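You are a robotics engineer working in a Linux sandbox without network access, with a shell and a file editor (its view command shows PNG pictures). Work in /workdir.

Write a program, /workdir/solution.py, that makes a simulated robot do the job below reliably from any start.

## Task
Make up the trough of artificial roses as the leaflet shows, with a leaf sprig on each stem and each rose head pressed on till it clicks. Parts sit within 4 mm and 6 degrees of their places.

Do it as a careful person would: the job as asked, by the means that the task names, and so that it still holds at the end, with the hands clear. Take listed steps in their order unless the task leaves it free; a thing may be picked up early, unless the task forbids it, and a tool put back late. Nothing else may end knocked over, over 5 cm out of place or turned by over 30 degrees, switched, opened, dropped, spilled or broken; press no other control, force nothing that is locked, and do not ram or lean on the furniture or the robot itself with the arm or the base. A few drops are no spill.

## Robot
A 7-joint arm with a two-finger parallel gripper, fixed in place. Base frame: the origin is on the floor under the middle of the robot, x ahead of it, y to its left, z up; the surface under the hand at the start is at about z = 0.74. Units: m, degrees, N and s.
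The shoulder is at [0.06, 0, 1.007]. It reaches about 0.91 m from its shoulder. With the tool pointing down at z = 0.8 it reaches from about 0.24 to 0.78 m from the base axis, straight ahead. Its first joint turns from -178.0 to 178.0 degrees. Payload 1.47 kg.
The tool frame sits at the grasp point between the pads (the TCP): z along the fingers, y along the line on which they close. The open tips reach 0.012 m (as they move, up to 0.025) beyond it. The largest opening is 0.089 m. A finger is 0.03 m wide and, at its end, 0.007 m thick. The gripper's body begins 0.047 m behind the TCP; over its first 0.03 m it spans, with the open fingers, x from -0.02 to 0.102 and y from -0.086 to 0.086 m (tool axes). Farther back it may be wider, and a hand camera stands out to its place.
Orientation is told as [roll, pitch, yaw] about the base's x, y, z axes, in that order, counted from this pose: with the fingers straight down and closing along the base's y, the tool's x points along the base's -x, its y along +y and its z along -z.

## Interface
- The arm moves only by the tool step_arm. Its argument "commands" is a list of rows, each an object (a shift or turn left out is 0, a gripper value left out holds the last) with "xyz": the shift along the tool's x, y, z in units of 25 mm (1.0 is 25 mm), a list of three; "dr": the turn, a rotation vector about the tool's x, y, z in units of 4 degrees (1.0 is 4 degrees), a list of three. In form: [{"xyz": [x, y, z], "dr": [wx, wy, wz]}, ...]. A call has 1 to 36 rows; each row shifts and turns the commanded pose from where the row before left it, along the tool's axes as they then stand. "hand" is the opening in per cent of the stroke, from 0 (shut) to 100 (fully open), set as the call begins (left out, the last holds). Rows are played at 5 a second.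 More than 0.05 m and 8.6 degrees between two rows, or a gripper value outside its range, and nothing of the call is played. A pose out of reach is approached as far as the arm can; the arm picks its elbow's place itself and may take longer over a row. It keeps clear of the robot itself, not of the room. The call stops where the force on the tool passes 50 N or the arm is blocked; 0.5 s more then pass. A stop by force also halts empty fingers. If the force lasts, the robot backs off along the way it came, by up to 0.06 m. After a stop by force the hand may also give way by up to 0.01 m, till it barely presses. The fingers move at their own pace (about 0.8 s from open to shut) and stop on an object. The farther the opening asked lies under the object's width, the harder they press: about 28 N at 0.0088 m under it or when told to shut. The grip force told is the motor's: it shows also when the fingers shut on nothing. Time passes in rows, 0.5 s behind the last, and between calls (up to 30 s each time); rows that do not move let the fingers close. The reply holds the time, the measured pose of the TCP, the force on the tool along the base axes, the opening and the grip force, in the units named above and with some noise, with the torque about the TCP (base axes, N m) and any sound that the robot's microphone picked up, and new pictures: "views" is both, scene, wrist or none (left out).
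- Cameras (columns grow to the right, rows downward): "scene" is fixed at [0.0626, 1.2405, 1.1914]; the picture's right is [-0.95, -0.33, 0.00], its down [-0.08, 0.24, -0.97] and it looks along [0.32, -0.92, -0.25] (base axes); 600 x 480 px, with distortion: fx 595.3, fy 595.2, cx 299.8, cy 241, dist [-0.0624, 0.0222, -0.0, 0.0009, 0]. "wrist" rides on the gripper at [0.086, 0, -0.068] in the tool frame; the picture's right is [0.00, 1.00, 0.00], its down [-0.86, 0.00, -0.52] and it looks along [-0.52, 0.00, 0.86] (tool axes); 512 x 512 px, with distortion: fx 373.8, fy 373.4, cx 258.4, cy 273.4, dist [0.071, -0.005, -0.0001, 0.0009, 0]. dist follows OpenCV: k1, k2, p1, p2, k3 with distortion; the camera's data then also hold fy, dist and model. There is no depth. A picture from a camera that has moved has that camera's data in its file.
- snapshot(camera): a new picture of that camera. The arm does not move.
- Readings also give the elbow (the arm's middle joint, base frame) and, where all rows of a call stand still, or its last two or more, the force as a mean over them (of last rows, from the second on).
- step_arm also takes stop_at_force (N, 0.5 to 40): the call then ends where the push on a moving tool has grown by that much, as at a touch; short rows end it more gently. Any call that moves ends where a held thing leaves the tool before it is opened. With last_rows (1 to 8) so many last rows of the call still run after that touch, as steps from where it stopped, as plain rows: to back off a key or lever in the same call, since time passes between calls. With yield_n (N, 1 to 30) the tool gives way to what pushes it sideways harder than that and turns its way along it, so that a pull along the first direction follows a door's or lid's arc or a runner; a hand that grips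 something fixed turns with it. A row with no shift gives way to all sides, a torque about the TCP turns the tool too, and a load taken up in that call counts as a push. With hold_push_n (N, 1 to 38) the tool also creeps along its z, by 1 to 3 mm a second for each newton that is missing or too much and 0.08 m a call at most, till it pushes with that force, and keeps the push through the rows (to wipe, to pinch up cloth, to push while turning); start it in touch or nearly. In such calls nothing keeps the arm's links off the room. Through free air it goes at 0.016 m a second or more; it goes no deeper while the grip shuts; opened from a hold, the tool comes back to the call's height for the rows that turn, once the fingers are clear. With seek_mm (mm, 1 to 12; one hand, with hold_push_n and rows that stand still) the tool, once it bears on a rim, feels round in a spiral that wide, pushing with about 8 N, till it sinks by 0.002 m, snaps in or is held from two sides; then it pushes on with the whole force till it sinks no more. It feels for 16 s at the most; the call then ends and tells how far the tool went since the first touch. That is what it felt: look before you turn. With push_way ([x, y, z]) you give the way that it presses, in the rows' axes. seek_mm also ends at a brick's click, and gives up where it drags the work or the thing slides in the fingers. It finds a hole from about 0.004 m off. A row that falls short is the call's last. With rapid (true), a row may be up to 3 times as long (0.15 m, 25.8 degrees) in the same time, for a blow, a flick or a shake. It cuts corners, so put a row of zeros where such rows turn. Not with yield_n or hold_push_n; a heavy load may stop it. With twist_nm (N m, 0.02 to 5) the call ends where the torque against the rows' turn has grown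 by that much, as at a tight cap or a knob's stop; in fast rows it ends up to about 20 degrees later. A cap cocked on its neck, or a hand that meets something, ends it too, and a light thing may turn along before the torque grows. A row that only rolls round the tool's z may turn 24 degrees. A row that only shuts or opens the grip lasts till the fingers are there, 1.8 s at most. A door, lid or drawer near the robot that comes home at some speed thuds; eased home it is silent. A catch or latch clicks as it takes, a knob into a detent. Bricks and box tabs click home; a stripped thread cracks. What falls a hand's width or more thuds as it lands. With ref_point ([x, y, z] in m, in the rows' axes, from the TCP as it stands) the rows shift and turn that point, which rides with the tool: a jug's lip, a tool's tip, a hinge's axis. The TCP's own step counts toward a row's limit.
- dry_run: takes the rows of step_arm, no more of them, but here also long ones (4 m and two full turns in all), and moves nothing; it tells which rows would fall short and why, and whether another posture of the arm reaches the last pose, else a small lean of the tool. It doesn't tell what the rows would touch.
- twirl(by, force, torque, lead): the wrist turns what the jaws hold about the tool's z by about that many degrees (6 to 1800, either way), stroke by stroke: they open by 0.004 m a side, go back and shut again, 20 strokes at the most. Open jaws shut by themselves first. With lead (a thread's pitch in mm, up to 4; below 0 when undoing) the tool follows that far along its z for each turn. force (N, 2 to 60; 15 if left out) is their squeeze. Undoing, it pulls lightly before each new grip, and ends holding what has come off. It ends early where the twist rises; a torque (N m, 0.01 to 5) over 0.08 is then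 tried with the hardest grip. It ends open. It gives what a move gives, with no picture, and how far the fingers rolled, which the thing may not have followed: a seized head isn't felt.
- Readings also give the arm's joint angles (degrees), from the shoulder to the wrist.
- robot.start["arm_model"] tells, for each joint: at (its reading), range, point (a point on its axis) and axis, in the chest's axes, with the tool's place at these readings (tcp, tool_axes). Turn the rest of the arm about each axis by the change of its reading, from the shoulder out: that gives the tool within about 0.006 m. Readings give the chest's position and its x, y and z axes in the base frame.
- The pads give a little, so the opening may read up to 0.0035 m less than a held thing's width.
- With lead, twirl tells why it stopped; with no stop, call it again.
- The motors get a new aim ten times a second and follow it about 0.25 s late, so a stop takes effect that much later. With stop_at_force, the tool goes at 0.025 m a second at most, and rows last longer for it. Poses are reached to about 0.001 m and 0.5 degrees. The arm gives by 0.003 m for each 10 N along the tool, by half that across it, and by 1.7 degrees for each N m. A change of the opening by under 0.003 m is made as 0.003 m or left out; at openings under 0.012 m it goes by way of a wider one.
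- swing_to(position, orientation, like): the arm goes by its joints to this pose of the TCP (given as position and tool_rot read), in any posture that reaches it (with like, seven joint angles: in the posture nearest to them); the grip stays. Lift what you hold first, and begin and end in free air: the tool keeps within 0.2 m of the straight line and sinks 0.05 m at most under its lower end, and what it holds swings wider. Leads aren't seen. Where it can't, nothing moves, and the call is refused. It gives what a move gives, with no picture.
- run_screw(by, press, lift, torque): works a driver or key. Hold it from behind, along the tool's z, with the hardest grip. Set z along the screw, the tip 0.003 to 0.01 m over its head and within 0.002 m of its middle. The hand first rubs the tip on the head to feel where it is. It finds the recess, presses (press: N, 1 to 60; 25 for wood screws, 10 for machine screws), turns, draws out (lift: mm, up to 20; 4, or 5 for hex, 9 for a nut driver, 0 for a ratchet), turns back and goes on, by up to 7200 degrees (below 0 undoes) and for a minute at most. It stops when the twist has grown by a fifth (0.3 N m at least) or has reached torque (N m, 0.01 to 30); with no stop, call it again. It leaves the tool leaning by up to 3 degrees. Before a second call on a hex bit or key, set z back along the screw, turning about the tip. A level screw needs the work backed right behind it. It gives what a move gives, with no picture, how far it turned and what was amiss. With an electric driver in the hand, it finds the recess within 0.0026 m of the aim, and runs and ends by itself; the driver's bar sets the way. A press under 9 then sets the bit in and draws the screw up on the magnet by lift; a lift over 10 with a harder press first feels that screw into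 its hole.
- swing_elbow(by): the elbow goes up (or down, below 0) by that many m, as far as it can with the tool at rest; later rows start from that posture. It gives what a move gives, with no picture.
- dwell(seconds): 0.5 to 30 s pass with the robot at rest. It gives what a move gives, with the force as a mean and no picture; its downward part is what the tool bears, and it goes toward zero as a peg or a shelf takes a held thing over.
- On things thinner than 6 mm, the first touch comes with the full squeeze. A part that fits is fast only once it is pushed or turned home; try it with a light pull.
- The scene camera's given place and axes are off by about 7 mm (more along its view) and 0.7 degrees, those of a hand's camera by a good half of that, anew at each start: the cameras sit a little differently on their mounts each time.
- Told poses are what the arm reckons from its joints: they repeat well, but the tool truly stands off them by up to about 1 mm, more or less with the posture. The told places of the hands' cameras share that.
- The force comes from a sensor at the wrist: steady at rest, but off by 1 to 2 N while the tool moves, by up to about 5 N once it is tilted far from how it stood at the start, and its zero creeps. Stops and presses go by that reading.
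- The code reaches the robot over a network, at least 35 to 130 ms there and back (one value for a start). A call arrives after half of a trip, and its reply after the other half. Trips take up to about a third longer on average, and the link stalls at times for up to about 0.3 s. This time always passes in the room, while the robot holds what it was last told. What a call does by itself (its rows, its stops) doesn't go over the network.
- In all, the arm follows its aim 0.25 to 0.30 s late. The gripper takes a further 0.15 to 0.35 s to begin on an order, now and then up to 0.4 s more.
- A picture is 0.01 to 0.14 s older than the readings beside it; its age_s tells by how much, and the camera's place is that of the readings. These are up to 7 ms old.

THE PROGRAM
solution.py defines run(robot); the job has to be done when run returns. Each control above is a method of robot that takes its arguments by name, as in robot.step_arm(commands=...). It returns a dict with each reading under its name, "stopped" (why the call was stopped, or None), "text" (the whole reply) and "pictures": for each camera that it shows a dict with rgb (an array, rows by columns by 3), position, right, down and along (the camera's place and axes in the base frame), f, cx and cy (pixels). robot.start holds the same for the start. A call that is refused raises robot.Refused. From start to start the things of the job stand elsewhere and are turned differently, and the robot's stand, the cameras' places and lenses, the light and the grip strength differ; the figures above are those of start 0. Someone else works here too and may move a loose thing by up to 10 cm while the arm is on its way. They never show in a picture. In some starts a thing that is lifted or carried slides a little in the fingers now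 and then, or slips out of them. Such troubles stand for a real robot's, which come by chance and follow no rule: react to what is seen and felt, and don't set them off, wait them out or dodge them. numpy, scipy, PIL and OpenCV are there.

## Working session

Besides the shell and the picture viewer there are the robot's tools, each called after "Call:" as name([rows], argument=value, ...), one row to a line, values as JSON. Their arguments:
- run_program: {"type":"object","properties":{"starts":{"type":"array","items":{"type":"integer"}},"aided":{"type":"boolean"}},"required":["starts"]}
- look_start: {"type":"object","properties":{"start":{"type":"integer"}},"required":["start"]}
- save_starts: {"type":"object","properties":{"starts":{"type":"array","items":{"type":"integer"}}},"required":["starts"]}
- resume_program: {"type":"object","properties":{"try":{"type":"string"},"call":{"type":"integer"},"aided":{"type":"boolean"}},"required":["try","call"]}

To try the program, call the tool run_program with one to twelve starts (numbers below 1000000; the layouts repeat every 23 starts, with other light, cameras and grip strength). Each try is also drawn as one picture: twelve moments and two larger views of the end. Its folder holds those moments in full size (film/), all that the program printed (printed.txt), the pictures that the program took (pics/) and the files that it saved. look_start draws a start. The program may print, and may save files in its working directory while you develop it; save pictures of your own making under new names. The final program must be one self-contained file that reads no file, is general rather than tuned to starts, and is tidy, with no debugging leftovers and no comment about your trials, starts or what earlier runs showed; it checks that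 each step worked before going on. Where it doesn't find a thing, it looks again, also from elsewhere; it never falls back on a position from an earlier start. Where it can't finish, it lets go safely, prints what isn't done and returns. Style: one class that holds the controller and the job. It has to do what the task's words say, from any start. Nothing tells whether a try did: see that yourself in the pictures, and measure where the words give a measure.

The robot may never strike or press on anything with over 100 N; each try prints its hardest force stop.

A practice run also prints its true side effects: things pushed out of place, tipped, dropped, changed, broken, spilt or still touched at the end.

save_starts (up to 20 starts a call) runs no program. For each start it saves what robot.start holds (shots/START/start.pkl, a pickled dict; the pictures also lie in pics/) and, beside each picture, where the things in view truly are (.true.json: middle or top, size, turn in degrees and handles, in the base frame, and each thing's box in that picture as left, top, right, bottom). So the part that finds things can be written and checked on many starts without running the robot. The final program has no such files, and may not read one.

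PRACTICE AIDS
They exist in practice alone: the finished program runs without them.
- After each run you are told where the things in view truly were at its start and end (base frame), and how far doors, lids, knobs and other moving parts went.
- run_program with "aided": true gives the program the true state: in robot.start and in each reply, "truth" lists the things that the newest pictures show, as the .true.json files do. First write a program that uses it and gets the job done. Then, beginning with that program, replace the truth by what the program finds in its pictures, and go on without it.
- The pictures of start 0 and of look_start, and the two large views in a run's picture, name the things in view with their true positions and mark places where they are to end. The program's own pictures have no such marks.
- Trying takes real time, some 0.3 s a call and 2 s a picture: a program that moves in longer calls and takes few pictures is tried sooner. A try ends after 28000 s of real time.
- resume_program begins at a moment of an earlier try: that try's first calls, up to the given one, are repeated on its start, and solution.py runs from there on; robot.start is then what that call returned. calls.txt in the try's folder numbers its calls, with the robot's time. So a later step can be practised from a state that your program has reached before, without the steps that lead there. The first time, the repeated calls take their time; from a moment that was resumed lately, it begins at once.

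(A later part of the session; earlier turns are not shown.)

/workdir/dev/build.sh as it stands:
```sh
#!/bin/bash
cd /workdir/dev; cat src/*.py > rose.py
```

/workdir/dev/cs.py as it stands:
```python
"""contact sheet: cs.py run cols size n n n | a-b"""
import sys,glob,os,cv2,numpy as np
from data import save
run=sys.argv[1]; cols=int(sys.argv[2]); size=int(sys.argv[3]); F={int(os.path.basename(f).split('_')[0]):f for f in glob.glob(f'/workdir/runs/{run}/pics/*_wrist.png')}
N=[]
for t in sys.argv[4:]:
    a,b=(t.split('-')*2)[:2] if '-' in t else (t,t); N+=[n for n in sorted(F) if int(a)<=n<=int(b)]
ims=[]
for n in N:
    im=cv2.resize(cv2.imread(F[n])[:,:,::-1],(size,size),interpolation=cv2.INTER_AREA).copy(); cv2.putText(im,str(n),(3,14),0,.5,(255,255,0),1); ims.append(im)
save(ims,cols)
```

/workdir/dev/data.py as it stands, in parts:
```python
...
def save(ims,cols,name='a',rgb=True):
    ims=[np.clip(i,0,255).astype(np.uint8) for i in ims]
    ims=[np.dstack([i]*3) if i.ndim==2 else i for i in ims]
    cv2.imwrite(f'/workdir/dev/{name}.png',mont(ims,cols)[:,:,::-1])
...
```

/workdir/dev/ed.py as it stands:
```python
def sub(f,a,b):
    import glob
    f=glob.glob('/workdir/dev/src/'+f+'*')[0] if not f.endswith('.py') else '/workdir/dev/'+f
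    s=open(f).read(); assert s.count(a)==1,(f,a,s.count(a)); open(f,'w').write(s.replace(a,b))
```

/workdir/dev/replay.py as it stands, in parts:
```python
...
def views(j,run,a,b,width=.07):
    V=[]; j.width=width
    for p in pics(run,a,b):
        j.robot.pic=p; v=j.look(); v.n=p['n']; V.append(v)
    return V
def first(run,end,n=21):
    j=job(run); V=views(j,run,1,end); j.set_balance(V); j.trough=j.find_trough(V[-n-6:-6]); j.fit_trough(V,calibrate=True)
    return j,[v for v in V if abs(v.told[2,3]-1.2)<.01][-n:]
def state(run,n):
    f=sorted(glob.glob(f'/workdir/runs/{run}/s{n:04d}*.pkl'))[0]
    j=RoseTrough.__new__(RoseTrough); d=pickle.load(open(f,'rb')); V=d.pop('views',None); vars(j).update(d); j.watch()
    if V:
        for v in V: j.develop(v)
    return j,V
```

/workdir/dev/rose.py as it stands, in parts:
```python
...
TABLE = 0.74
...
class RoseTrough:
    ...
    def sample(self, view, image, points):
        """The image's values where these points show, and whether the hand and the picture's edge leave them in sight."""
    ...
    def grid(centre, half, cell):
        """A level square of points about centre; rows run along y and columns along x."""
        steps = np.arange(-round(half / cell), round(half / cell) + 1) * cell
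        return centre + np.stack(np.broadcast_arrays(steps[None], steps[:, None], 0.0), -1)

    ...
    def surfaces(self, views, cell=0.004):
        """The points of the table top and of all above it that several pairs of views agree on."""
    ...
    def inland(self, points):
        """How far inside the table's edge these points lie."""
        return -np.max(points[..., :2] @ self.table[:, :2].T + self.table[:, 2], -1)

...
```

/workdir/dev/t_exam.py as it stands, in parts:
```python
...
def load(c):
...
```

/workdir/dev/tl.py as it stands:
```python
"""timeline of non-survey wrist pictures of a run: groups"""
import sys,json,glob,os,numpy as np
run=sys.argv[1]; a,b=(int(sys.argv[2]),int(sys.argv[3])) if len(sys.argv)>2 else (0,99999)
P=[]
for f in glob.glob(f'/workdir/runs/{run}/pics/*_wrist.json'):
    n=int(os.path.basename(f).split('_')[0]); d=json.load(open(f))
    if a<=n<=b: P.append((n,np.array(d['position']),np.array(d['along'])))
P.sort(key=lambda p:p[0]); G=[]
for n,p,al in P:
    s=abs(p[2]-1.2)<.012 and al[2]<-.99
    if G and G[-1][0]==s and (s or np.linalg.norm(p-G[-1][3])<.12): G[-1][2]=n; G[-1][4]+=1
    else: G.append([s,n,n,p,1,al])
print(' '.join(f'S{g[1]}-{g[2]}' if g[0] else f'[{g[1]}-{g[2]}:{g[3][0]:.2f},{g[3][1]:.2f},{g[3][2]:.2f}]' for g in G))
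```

View /workdir/dev/a.png

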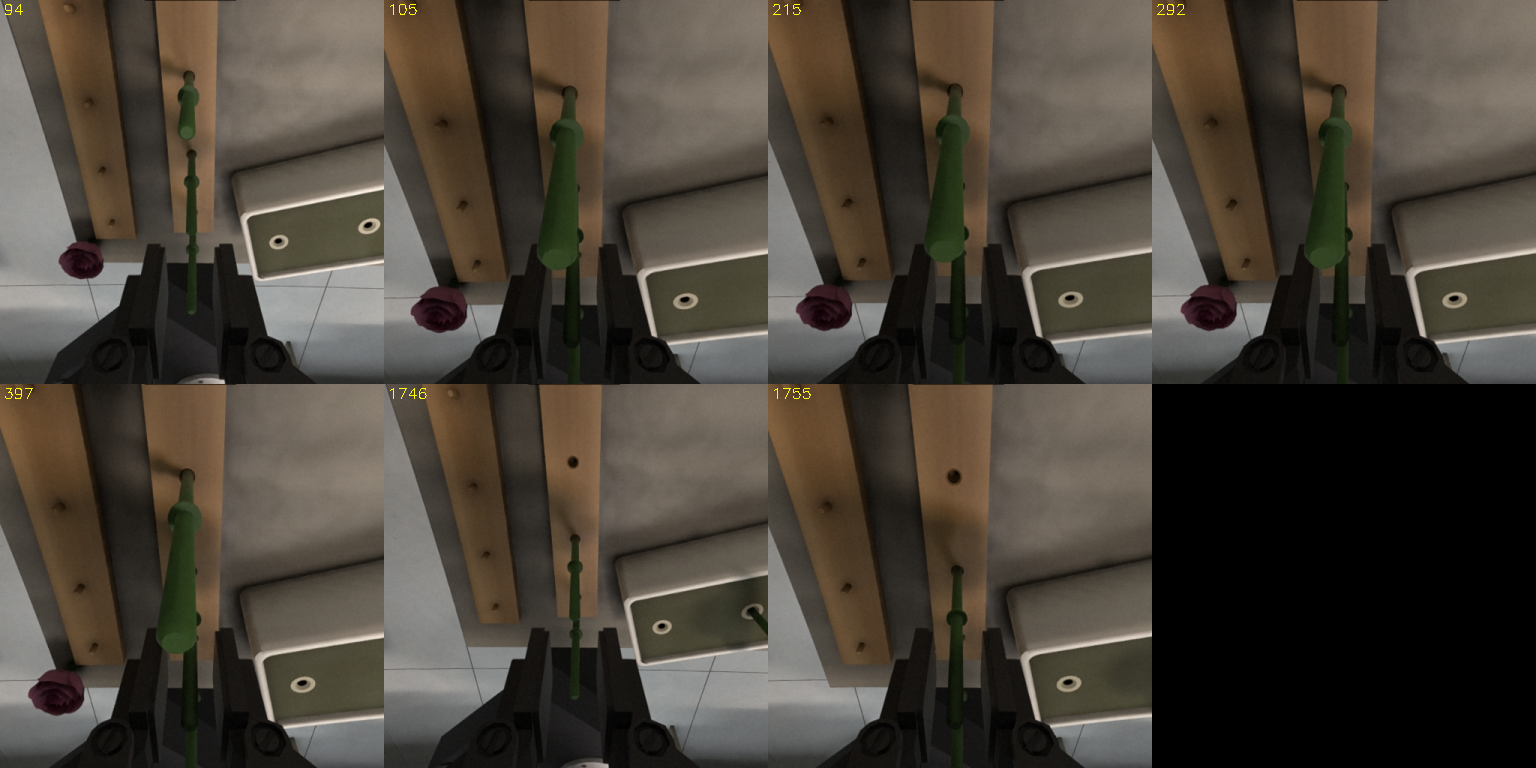

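```bash
cd /workdir/dev; python cs.py 020_start29 6 256 361 773 782 784 787 792 794 797-826 833 853 874 880-899 955 966 971 1054 1063-1077 
```

```text
(no output)
```

View /workdir/dev/a.png

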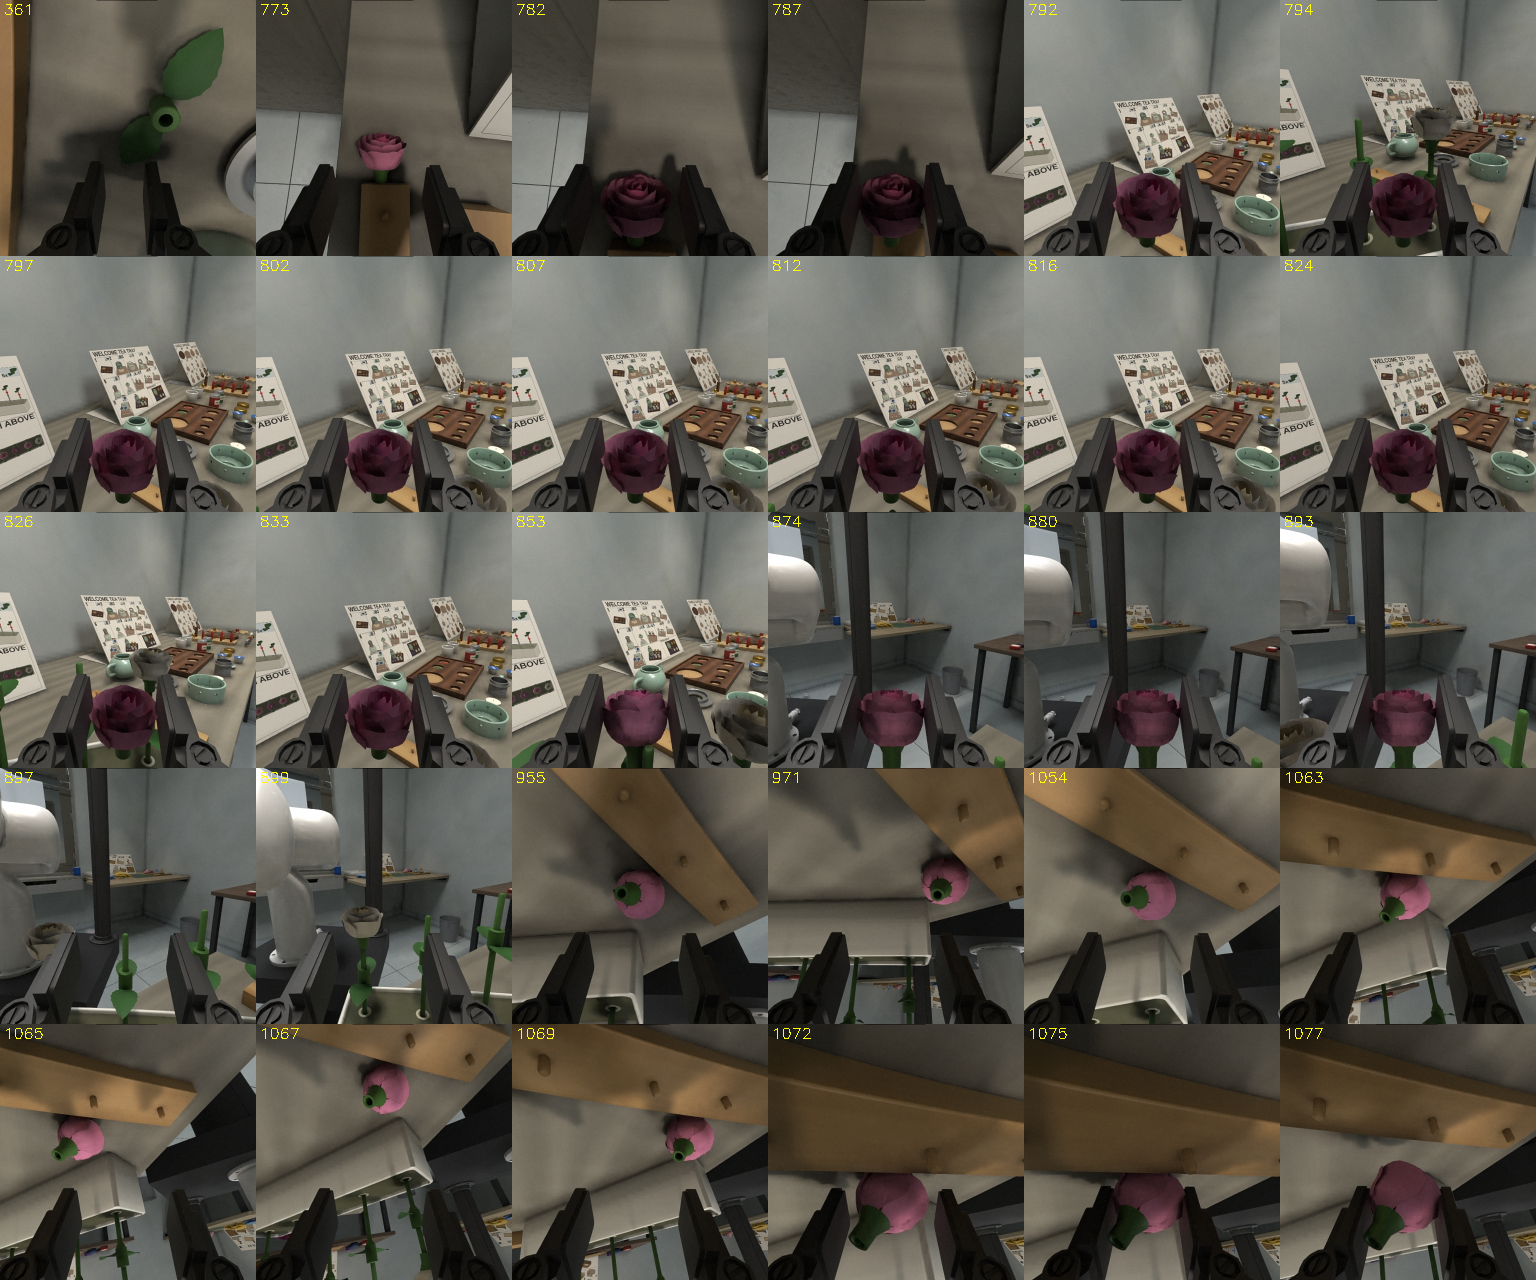

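```bash
cd /workdir/dev
python tl.py 020_start24 1500 9999 | cut -c1-1500; python tl.py 020_start31 640 720
```

```text
S1500-1622 [1626-1638:0.52,0.13,0.89] [1642-1662:0.55,0.40,1.04] [1666-1679:0.42,0.04,0.90] [1683-1704:0.46,0.34,1.06] [1708-1720:0.52,0.32,0.90] [1722-1743:0.32,0.42,1.06] [1747-1761:-0.08,0.60,0.92] [1764-1796:0.54,0.51,1.05] [1800-1813:0.08,0.51,0.91] [1815-1847:0.38,0.49,1.07] [1852-1865:0.20,0.76,0.92] [1868-1878:0.11,0.30,0.81] S1884-2974 [2979-2991:0.36,0.59,0.89] [2996-2996:0.19,0.39,0.86] S3001-3012 [3015-3015:0.19,0.39,0.86] S3019-3030 [3033-3033:0.19,0.39,0.87] S3038-3049 [3053-3053:0.19,0.39,0.87] S3058-3069 [3072-3072:0.19,0.39,0.86] S3078-3089 [3092-3092:0.19,0.39,0.86] [3096-3106:-0.01,0.39,0.86] S3113-5007
[640-646:0.22,0.49,1.08] [649-672:0.36,0.54,0.90] [675-704:0.44,0.17,0.89] S710-720
```

```bash
cd /workdir/dev; python cs.py 020_start24 6 256 1852 1861-1878 3096-3106; cp a.png b.png; python cs.py 020_start25 6 256 689 698-718 806 ; cp a.png c.png;  python cs.py 020_start31 6 256 514 649 660-704; python -c "
import cv2,numpy as np
cv2.imwrite('a.png',np.vstack([cv2.imread(f) for f in ('b.png','c.png','a.png')]))"
```

```text
(no output)
```

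View /workdir/dev/a.png

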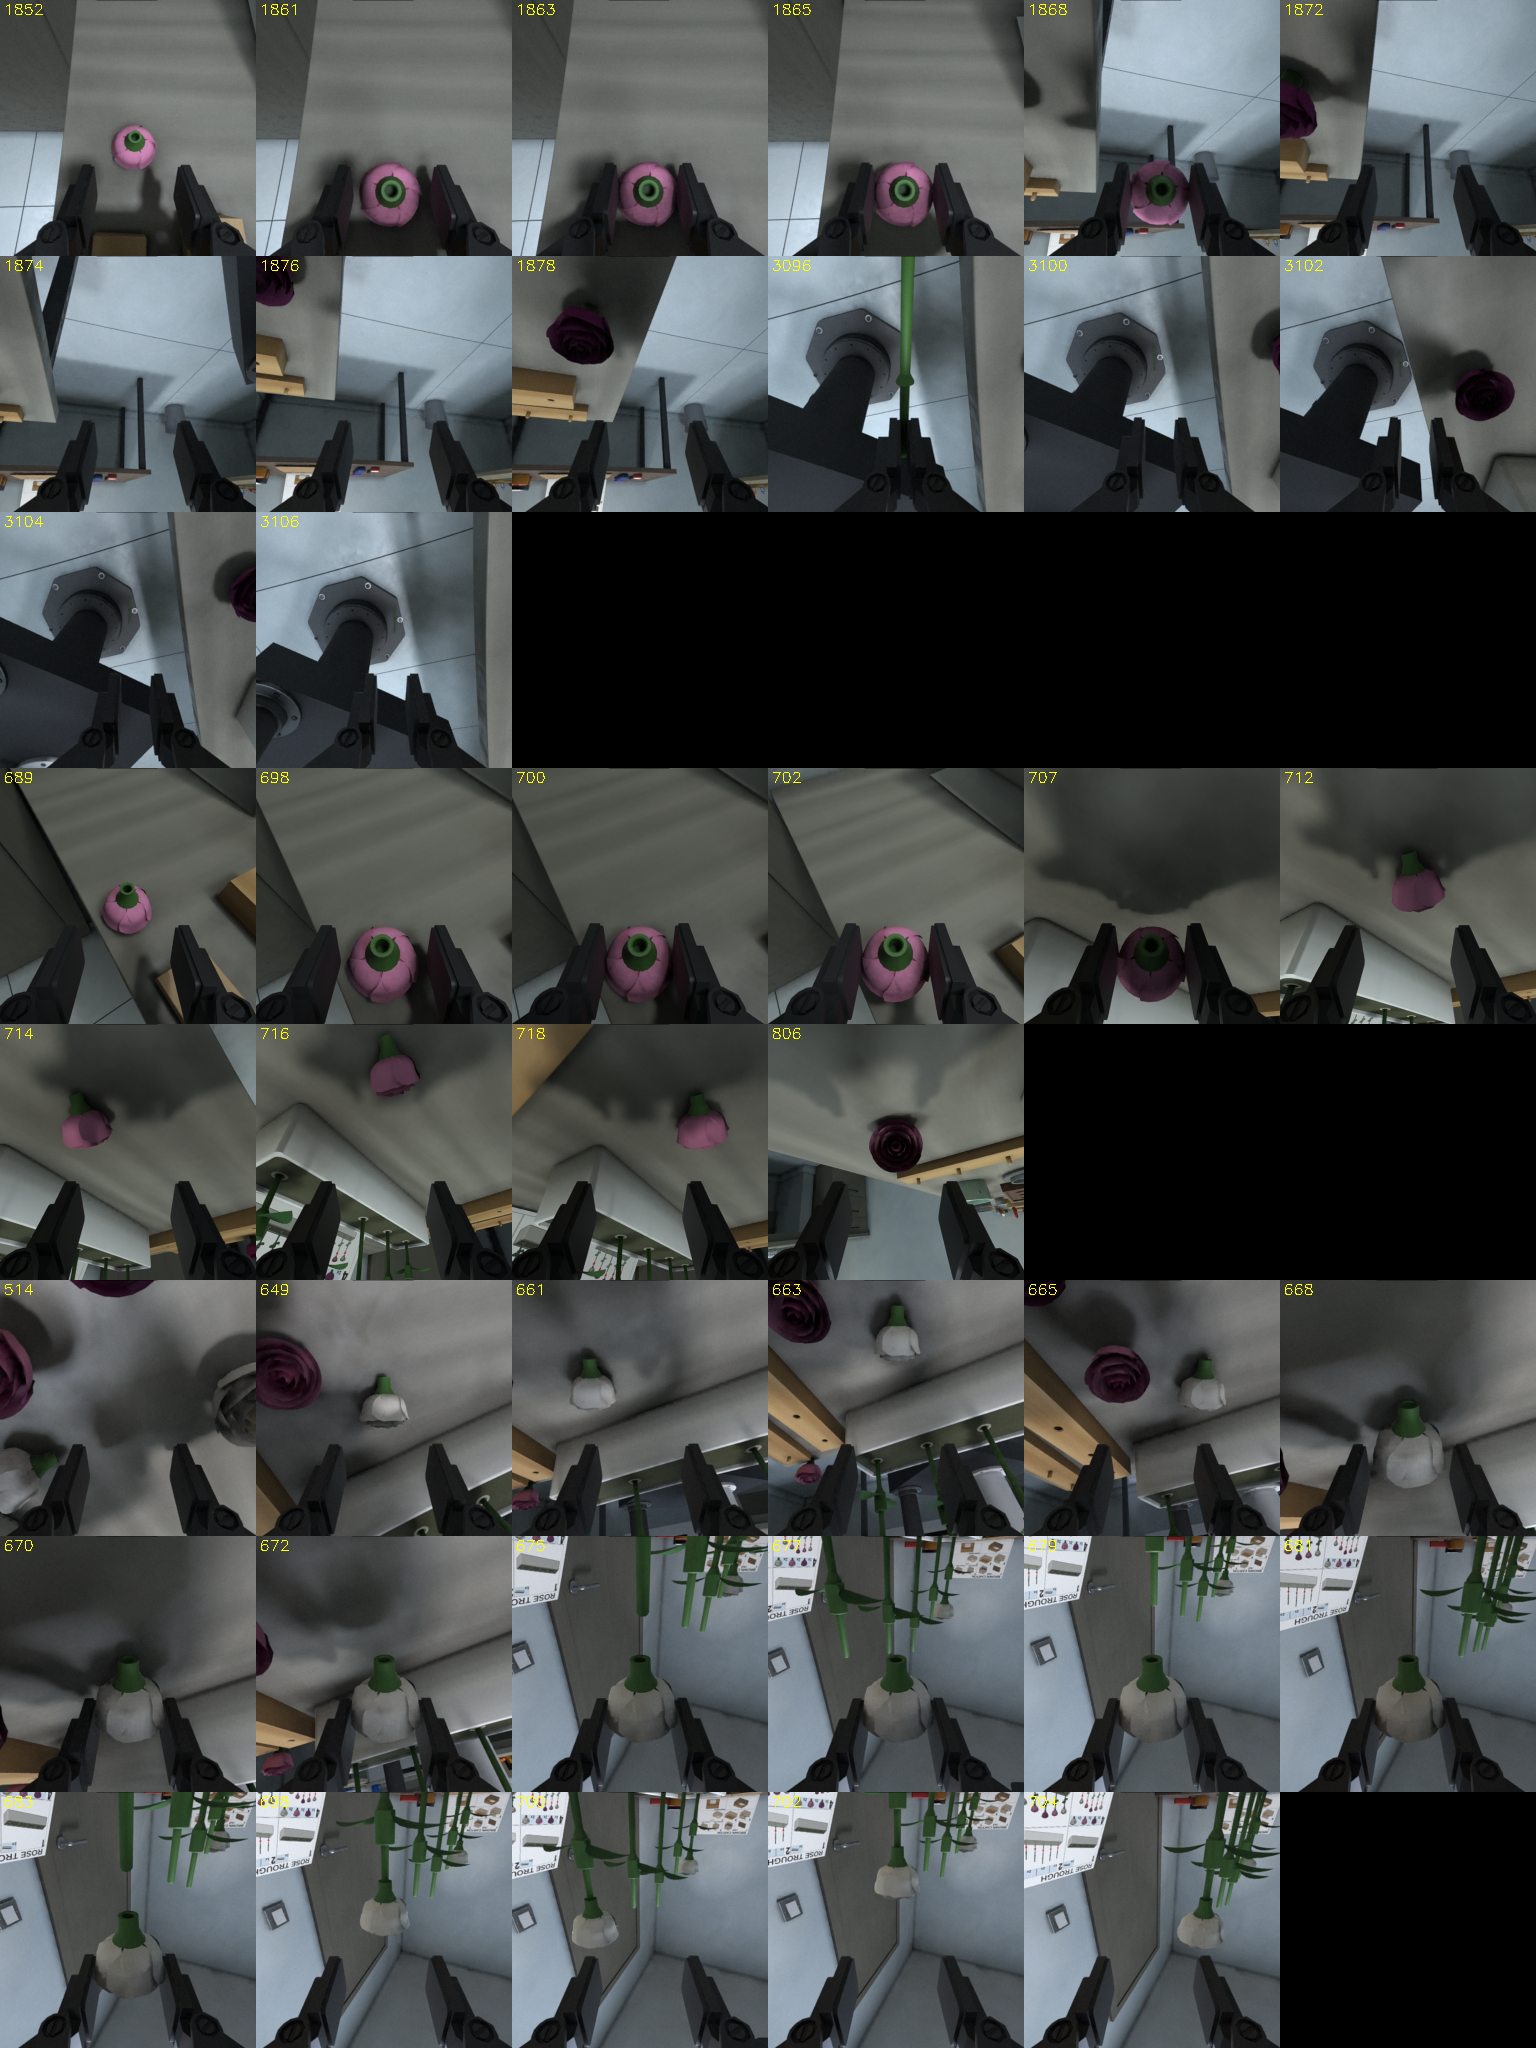

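```bash
cd /workdir/dev
cat > t_table.py <<'E'
from replay import *
def ortho(j,V,c,half=.62,cell=.003):
    P=j.grid(np.r_[c,TABLE],half,cell); S=[];W=[]
    for v in V:
        a,s=j.sample(v,v.rgb,P); S.append(np.where(s[...,None],a,np.nan))
    return np.nan_to_num(np.nanmedian(S,0))**.7*255,P
def show(j,V):
    cloud=j.surfaces(V); c=np.array([.3,.35]); im,P=ortho(j,V,c); im=im.astype(np.uint8); im2=im.copy()
    px=lambda p:np.round((p[...,:2]-P[0,0,:2])/.003).astype(int)
    flat = np.unique(np.round(cloud[np.abs(cloud[:, 2] - TABLE) < 0.005, :2] / 0.004), axis=0) * 0.004
    crowd = spatial.cKDTree(flat).query_ball_point(flat, 0.02, return_length=True)
    for p,k in zip(px(flat),crowd): cv2.circle(im2,tuple(map(int,p)),0,(0,255,0) if k>30 else (255,0,0))
    H=spatial.ConvexHull(flat[crowd>30]); cv2.polylines(im,[px(flat[crowd>30][H.vertices]).astype(np.int32)],True,(255,255,0))
    return [im[::-1],im2[::-1]]
if __name__=='__main__':
    run='020_start24'; j,V=first(run,93,27)
    ims=show(j,V)
    for a,b in((1500,1560),(1565,1622)): ims+=show(j,views(j,run,a,b))
    save(ims,4)
E
python -W ignore t_table.py; python - <<'E'
import json,glob,os
import numpy as np
for n in range(1450,1625):
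    for f in glob.glob(f'/workdir/runs/020_start24/pics/{n}_wrist.json'):
        p=np.array(json.load(open(f))['position'])-[.06,0,0]; print(n,'%.2f'%np.hypot(*p[:2]),end='; ')
E
```

```text
1450 0.52; 1452 0.52; 1454 0.52; 1456 0.52; 1458 0.52; 1460 0.52; 1462 0.52; 1464 0.52; 1466 0.52; 1468 0.41; 1470 0.41; 1472 0.41; 1474 0.41; 1476 0.41; 1478 0.41; 1480 0.41; 1482 0.41; 1484 0.41; 1486 0.41; 1490 0.68; 1492 0.68; 1494 0.68; 1496 0.68; 1498 0.68; 1500 0.68; 1502 0.68; 1504 0.68; 1506 0.58; 1508 0.58; 1510 0.58; 1512 0.58; 1514 0.58; 1517 0.58; 1519 0.58; 1521 0.58; 1523 0.48; 1525 0.48; 1527 0.48; 1529 0.48; 1531 0.48; 1533 0.48; 1535 0.48; 1537 0.48; 1543 0.74; 1545 0.74; 1547 0.74; 1549 0.74; 1551 0.74; 1553 0.74; 1555 0.74; 1557 0.74; 1559 0.74; 1561 0.74; 1563 0.63; 1565 0.63; 1567 0.63; 1569 0.63; 1571 0.63; 1573 0.63; 1575 0.63; 1577 0.63; 1579 0.63; 1581 0.63; 1583 0.52; 1585 0.52; 1587 0.52; 1589 0.52; 1591 0.52; 1593 0.52; 1595 0.52; 1597 0.52; 1599 0.52; 1601 0.52; 1604 0.41; 1606 0.41; 1608 0.41; 1610 0.41; 1612 0.41; 1614 0.41; 1616 0.41; 1618 0.41; 1620 0.41; 1622 0.41; 
```

View /workdir/dev/a.png

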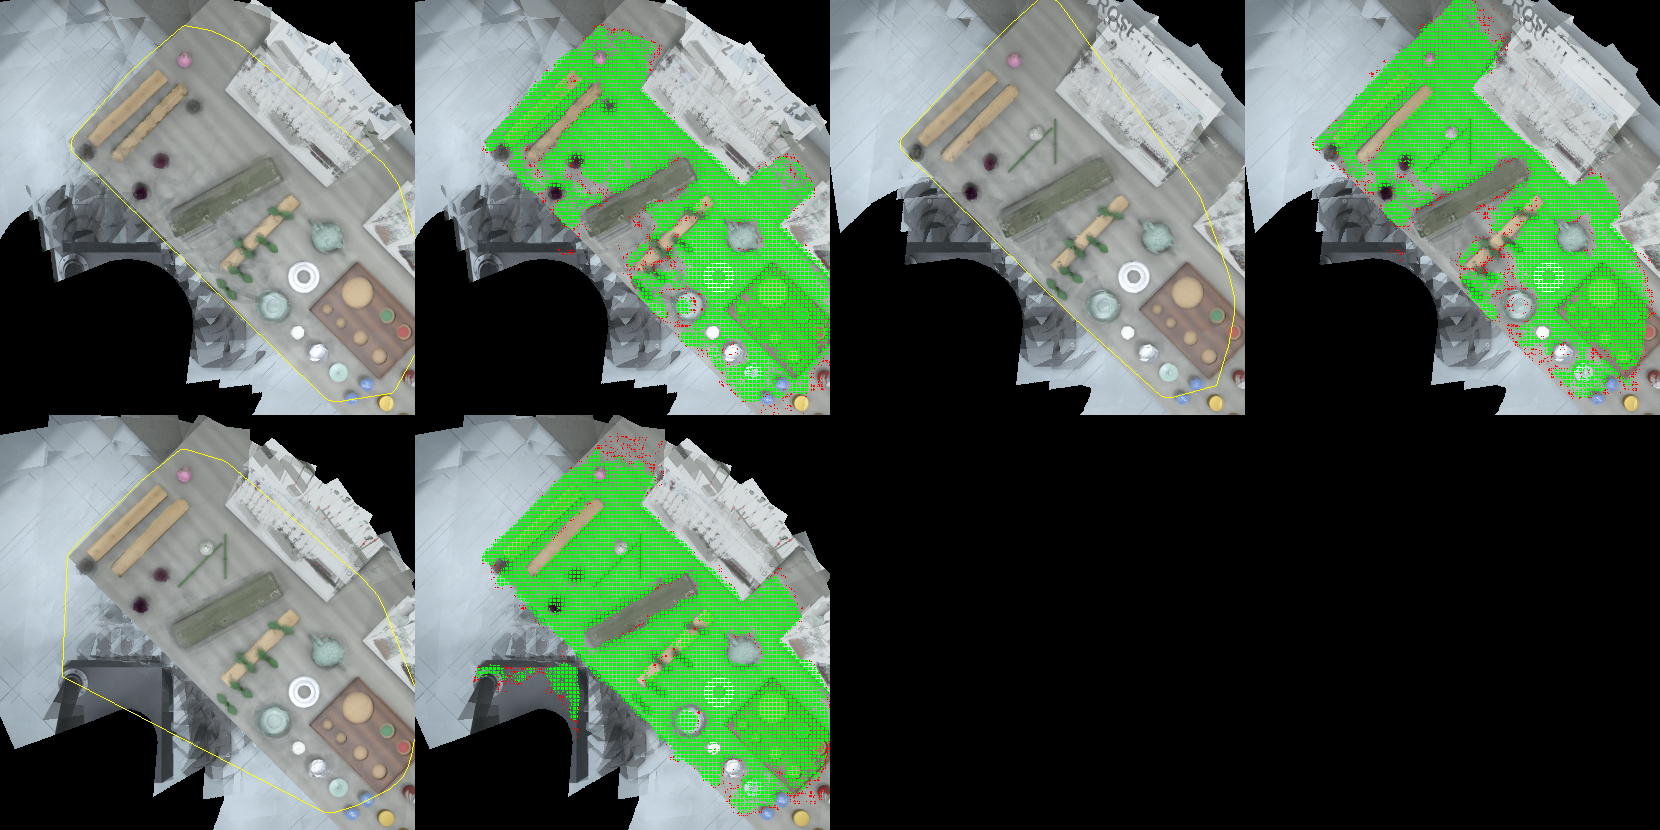

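```bash
cd /workdir/dev
python - <<'E'
from ed import sub
sub('68','''    def map_out(self, views, known=()):''','''    def table_outline(self, cloud, cell=0.008):
        """The edges of the level top that the trough stands on, apart from others of its height."""
        cloud = cloud[cloud[:, 2] > TABLE - 0.005]
        corner = np.minimum(cloud[:, :2].min(0), self.trough[:2, 3]) - 0.05
        index = np.round((cloud[:, :2] - corner) / cell).astype(int)
        filled = np.zeros(index.max(0) + 8, bool)
        filled[tuple(index.T)] = True
        patches = ndimage.label(ndimage.binary_opening(filled, np.hypot(*np.mgrid[-3:4, -3:4]) < 3.3))[0][tuple(index.T)]
        flat = (cloud[:, 2] < TABLE + 0.005) & (patches > 0)
        return spatial.ConvexHull(cloud[flat & (patches == np.bincount(patches[flat]).argmax()), :2]).equations

    def map_out(self, views, known=()):''')
sub('68','''        flat = np.unique(np.round(cloud[np.abs(cloud[:, 2] - TABLE) < 0.005, :2] / 0.004), axis=0) * 0.004
        crowd = spatial.cKDTree(flat).query_ball_point(flat, 0.02, return_length=True)
        self.table = spatial.ConvexHull(flat[crowd > 30]).equations
''','''        self.table = self.table_outline(cloud)
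''')
sub('68','''        corner = np.minimum(cloud[:, :2].min(0), self.trough[:2, 3]) - 0.05
        index = np.round((cloud[:, :2] - corner) / cell).astype(int)
        filled = np.zeros(index.max(0) + 8, bool)
''','''        index = np.round((cloud[:, :2] - cloud[:, :2].min(0)) / cell).astype(int)
        filled = np.zeros(index.max(0) + 1, bool)
''')
sub('68','the level top that the trough stands on, apart from others of its height','the table: the widest patch at its height, which leaves out the robot\'s own stand')
E
./build.sh
cat > t_table2.py <<'E'
from t_table import *
ims=[]
def show2(j,V):
    cloud=j.surfaces(V); j.table=j.table_outline(cloud); im,P=ortho(j,V,np.array([.35,.3]),cell=.005); im=im.astype(np.uint8)
    im[np.abs(j.inland(P))<.003]=255,255,0
    return im[::-1]
for run in sorted(glob.glob('/workdir/runs/01[89]_start*')):
    F=sorted(glob.glob(run+'/s*_map.pkl'))
    for f in F[:2]:
        j,V=state(os.path.basename(run),int(os.path.basename(f)[1:5])); ims.append(show2(j,V))
run='020_start24'; j,V=first(run,93,27); ims.append(show2(j,views(j,run,1543,1622)))
save(ims,7)
E
time python -W ignore t_table2.py; grep -h "slide short -[4-9]" ../runs/01[3-8]*/log.txt | wc -l;  grep -h -B1 "slide short -[4-9]" ../runs/01[3-8]*/log.txt | head -20 | cut -c1-120
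```

```text
1
749 878s  held b0.58 w41.2 shift [-0.6 0.1 0.1] 0.1deg err[-7.8 -0.4 28.6] tilt0.6/4
752 886s  slide short -5.8 F [-0.4 -0.6  0. ]Traceback (most recent call last):
  File "/workdir/dev/t_table2.py", line 10, in <module>
    j,V=state(os.path.basename(run),int(os.path.basename(f)[1:5])); ims.append(show2(j,V))
                                                                               ~~~~~^^^^^
  File "/workdir/dev/t_table2.py", line 4, in show2
    cloud=j.surfaces(V); j.table=j.table_outline(cloud); im,P=ortho(j,V,np.array([.35,.3]),cell=.005); im=im.astype(np.uint8)
  File "/workdir/dev/rose.py", line 682, in surfaces
    for k, a in enumerate(views):
                ~~~~~~~~~^^^^^^^
TypeError: 'NoneType' object is not iterable

real	0m4.736s
user	0m5.716s
sys	0m0.579s
```

View /workdir/dev/a.png

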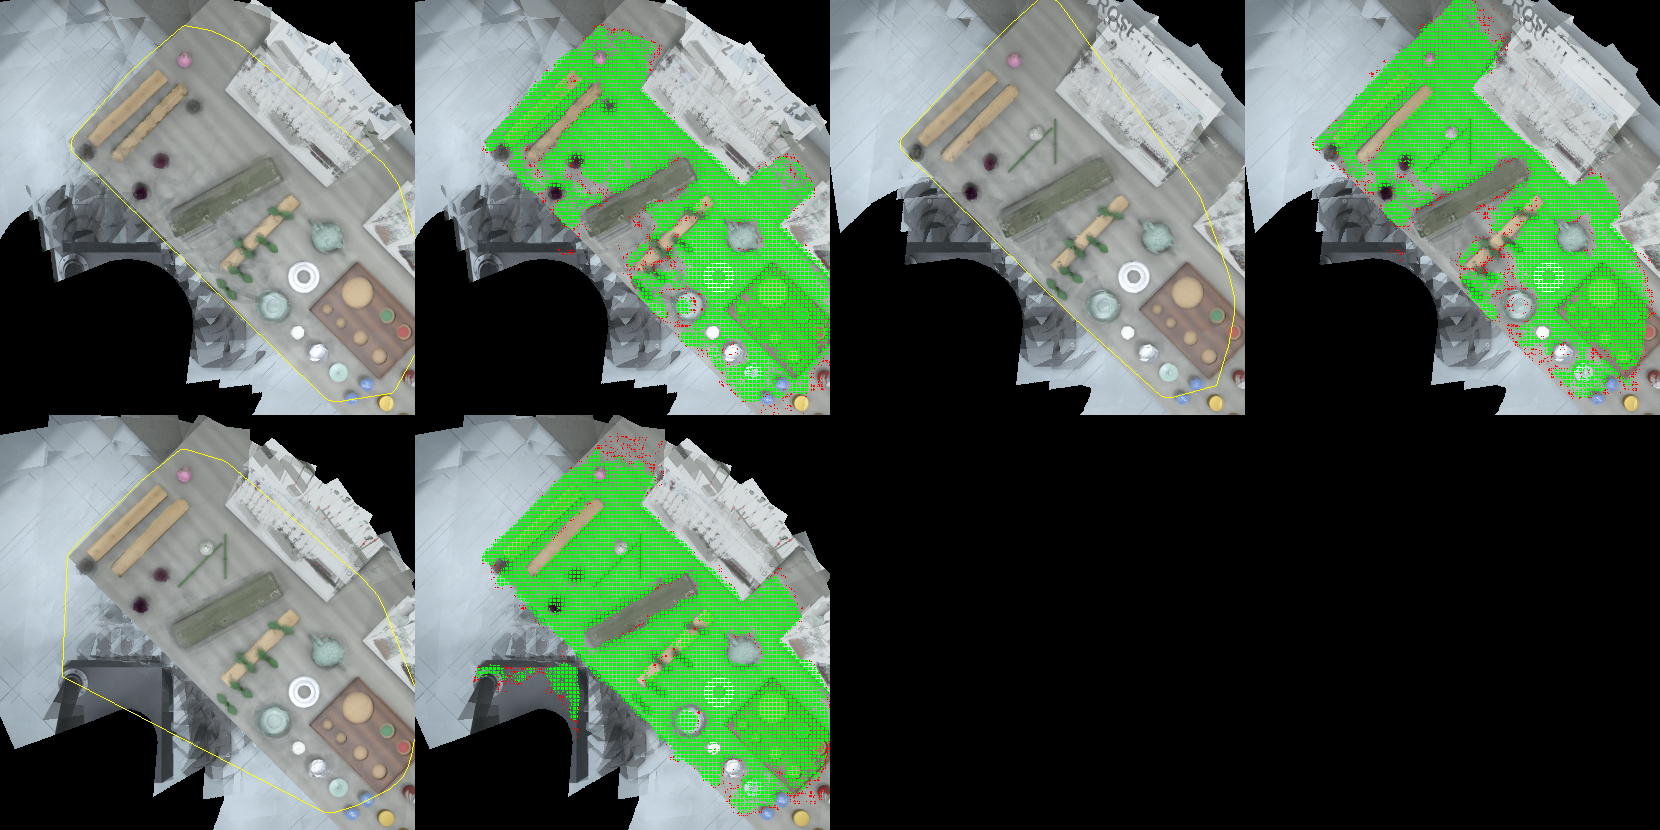

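```bash
cd /workdir/dev; python - <<'E'
from ed import sub
sub('replay.py',"def state(run,n):","def state(run,n,tag='*'):")
sub('replay.py',"s{n:04d}*.pkl'))[0]","s{n:04d}_{tag}.pkl'))[-1]")
E
time python -W ignore t_table2.py
```

```text
real	2m7.274s
user	2m58.058s
sys	0m4.966s
```

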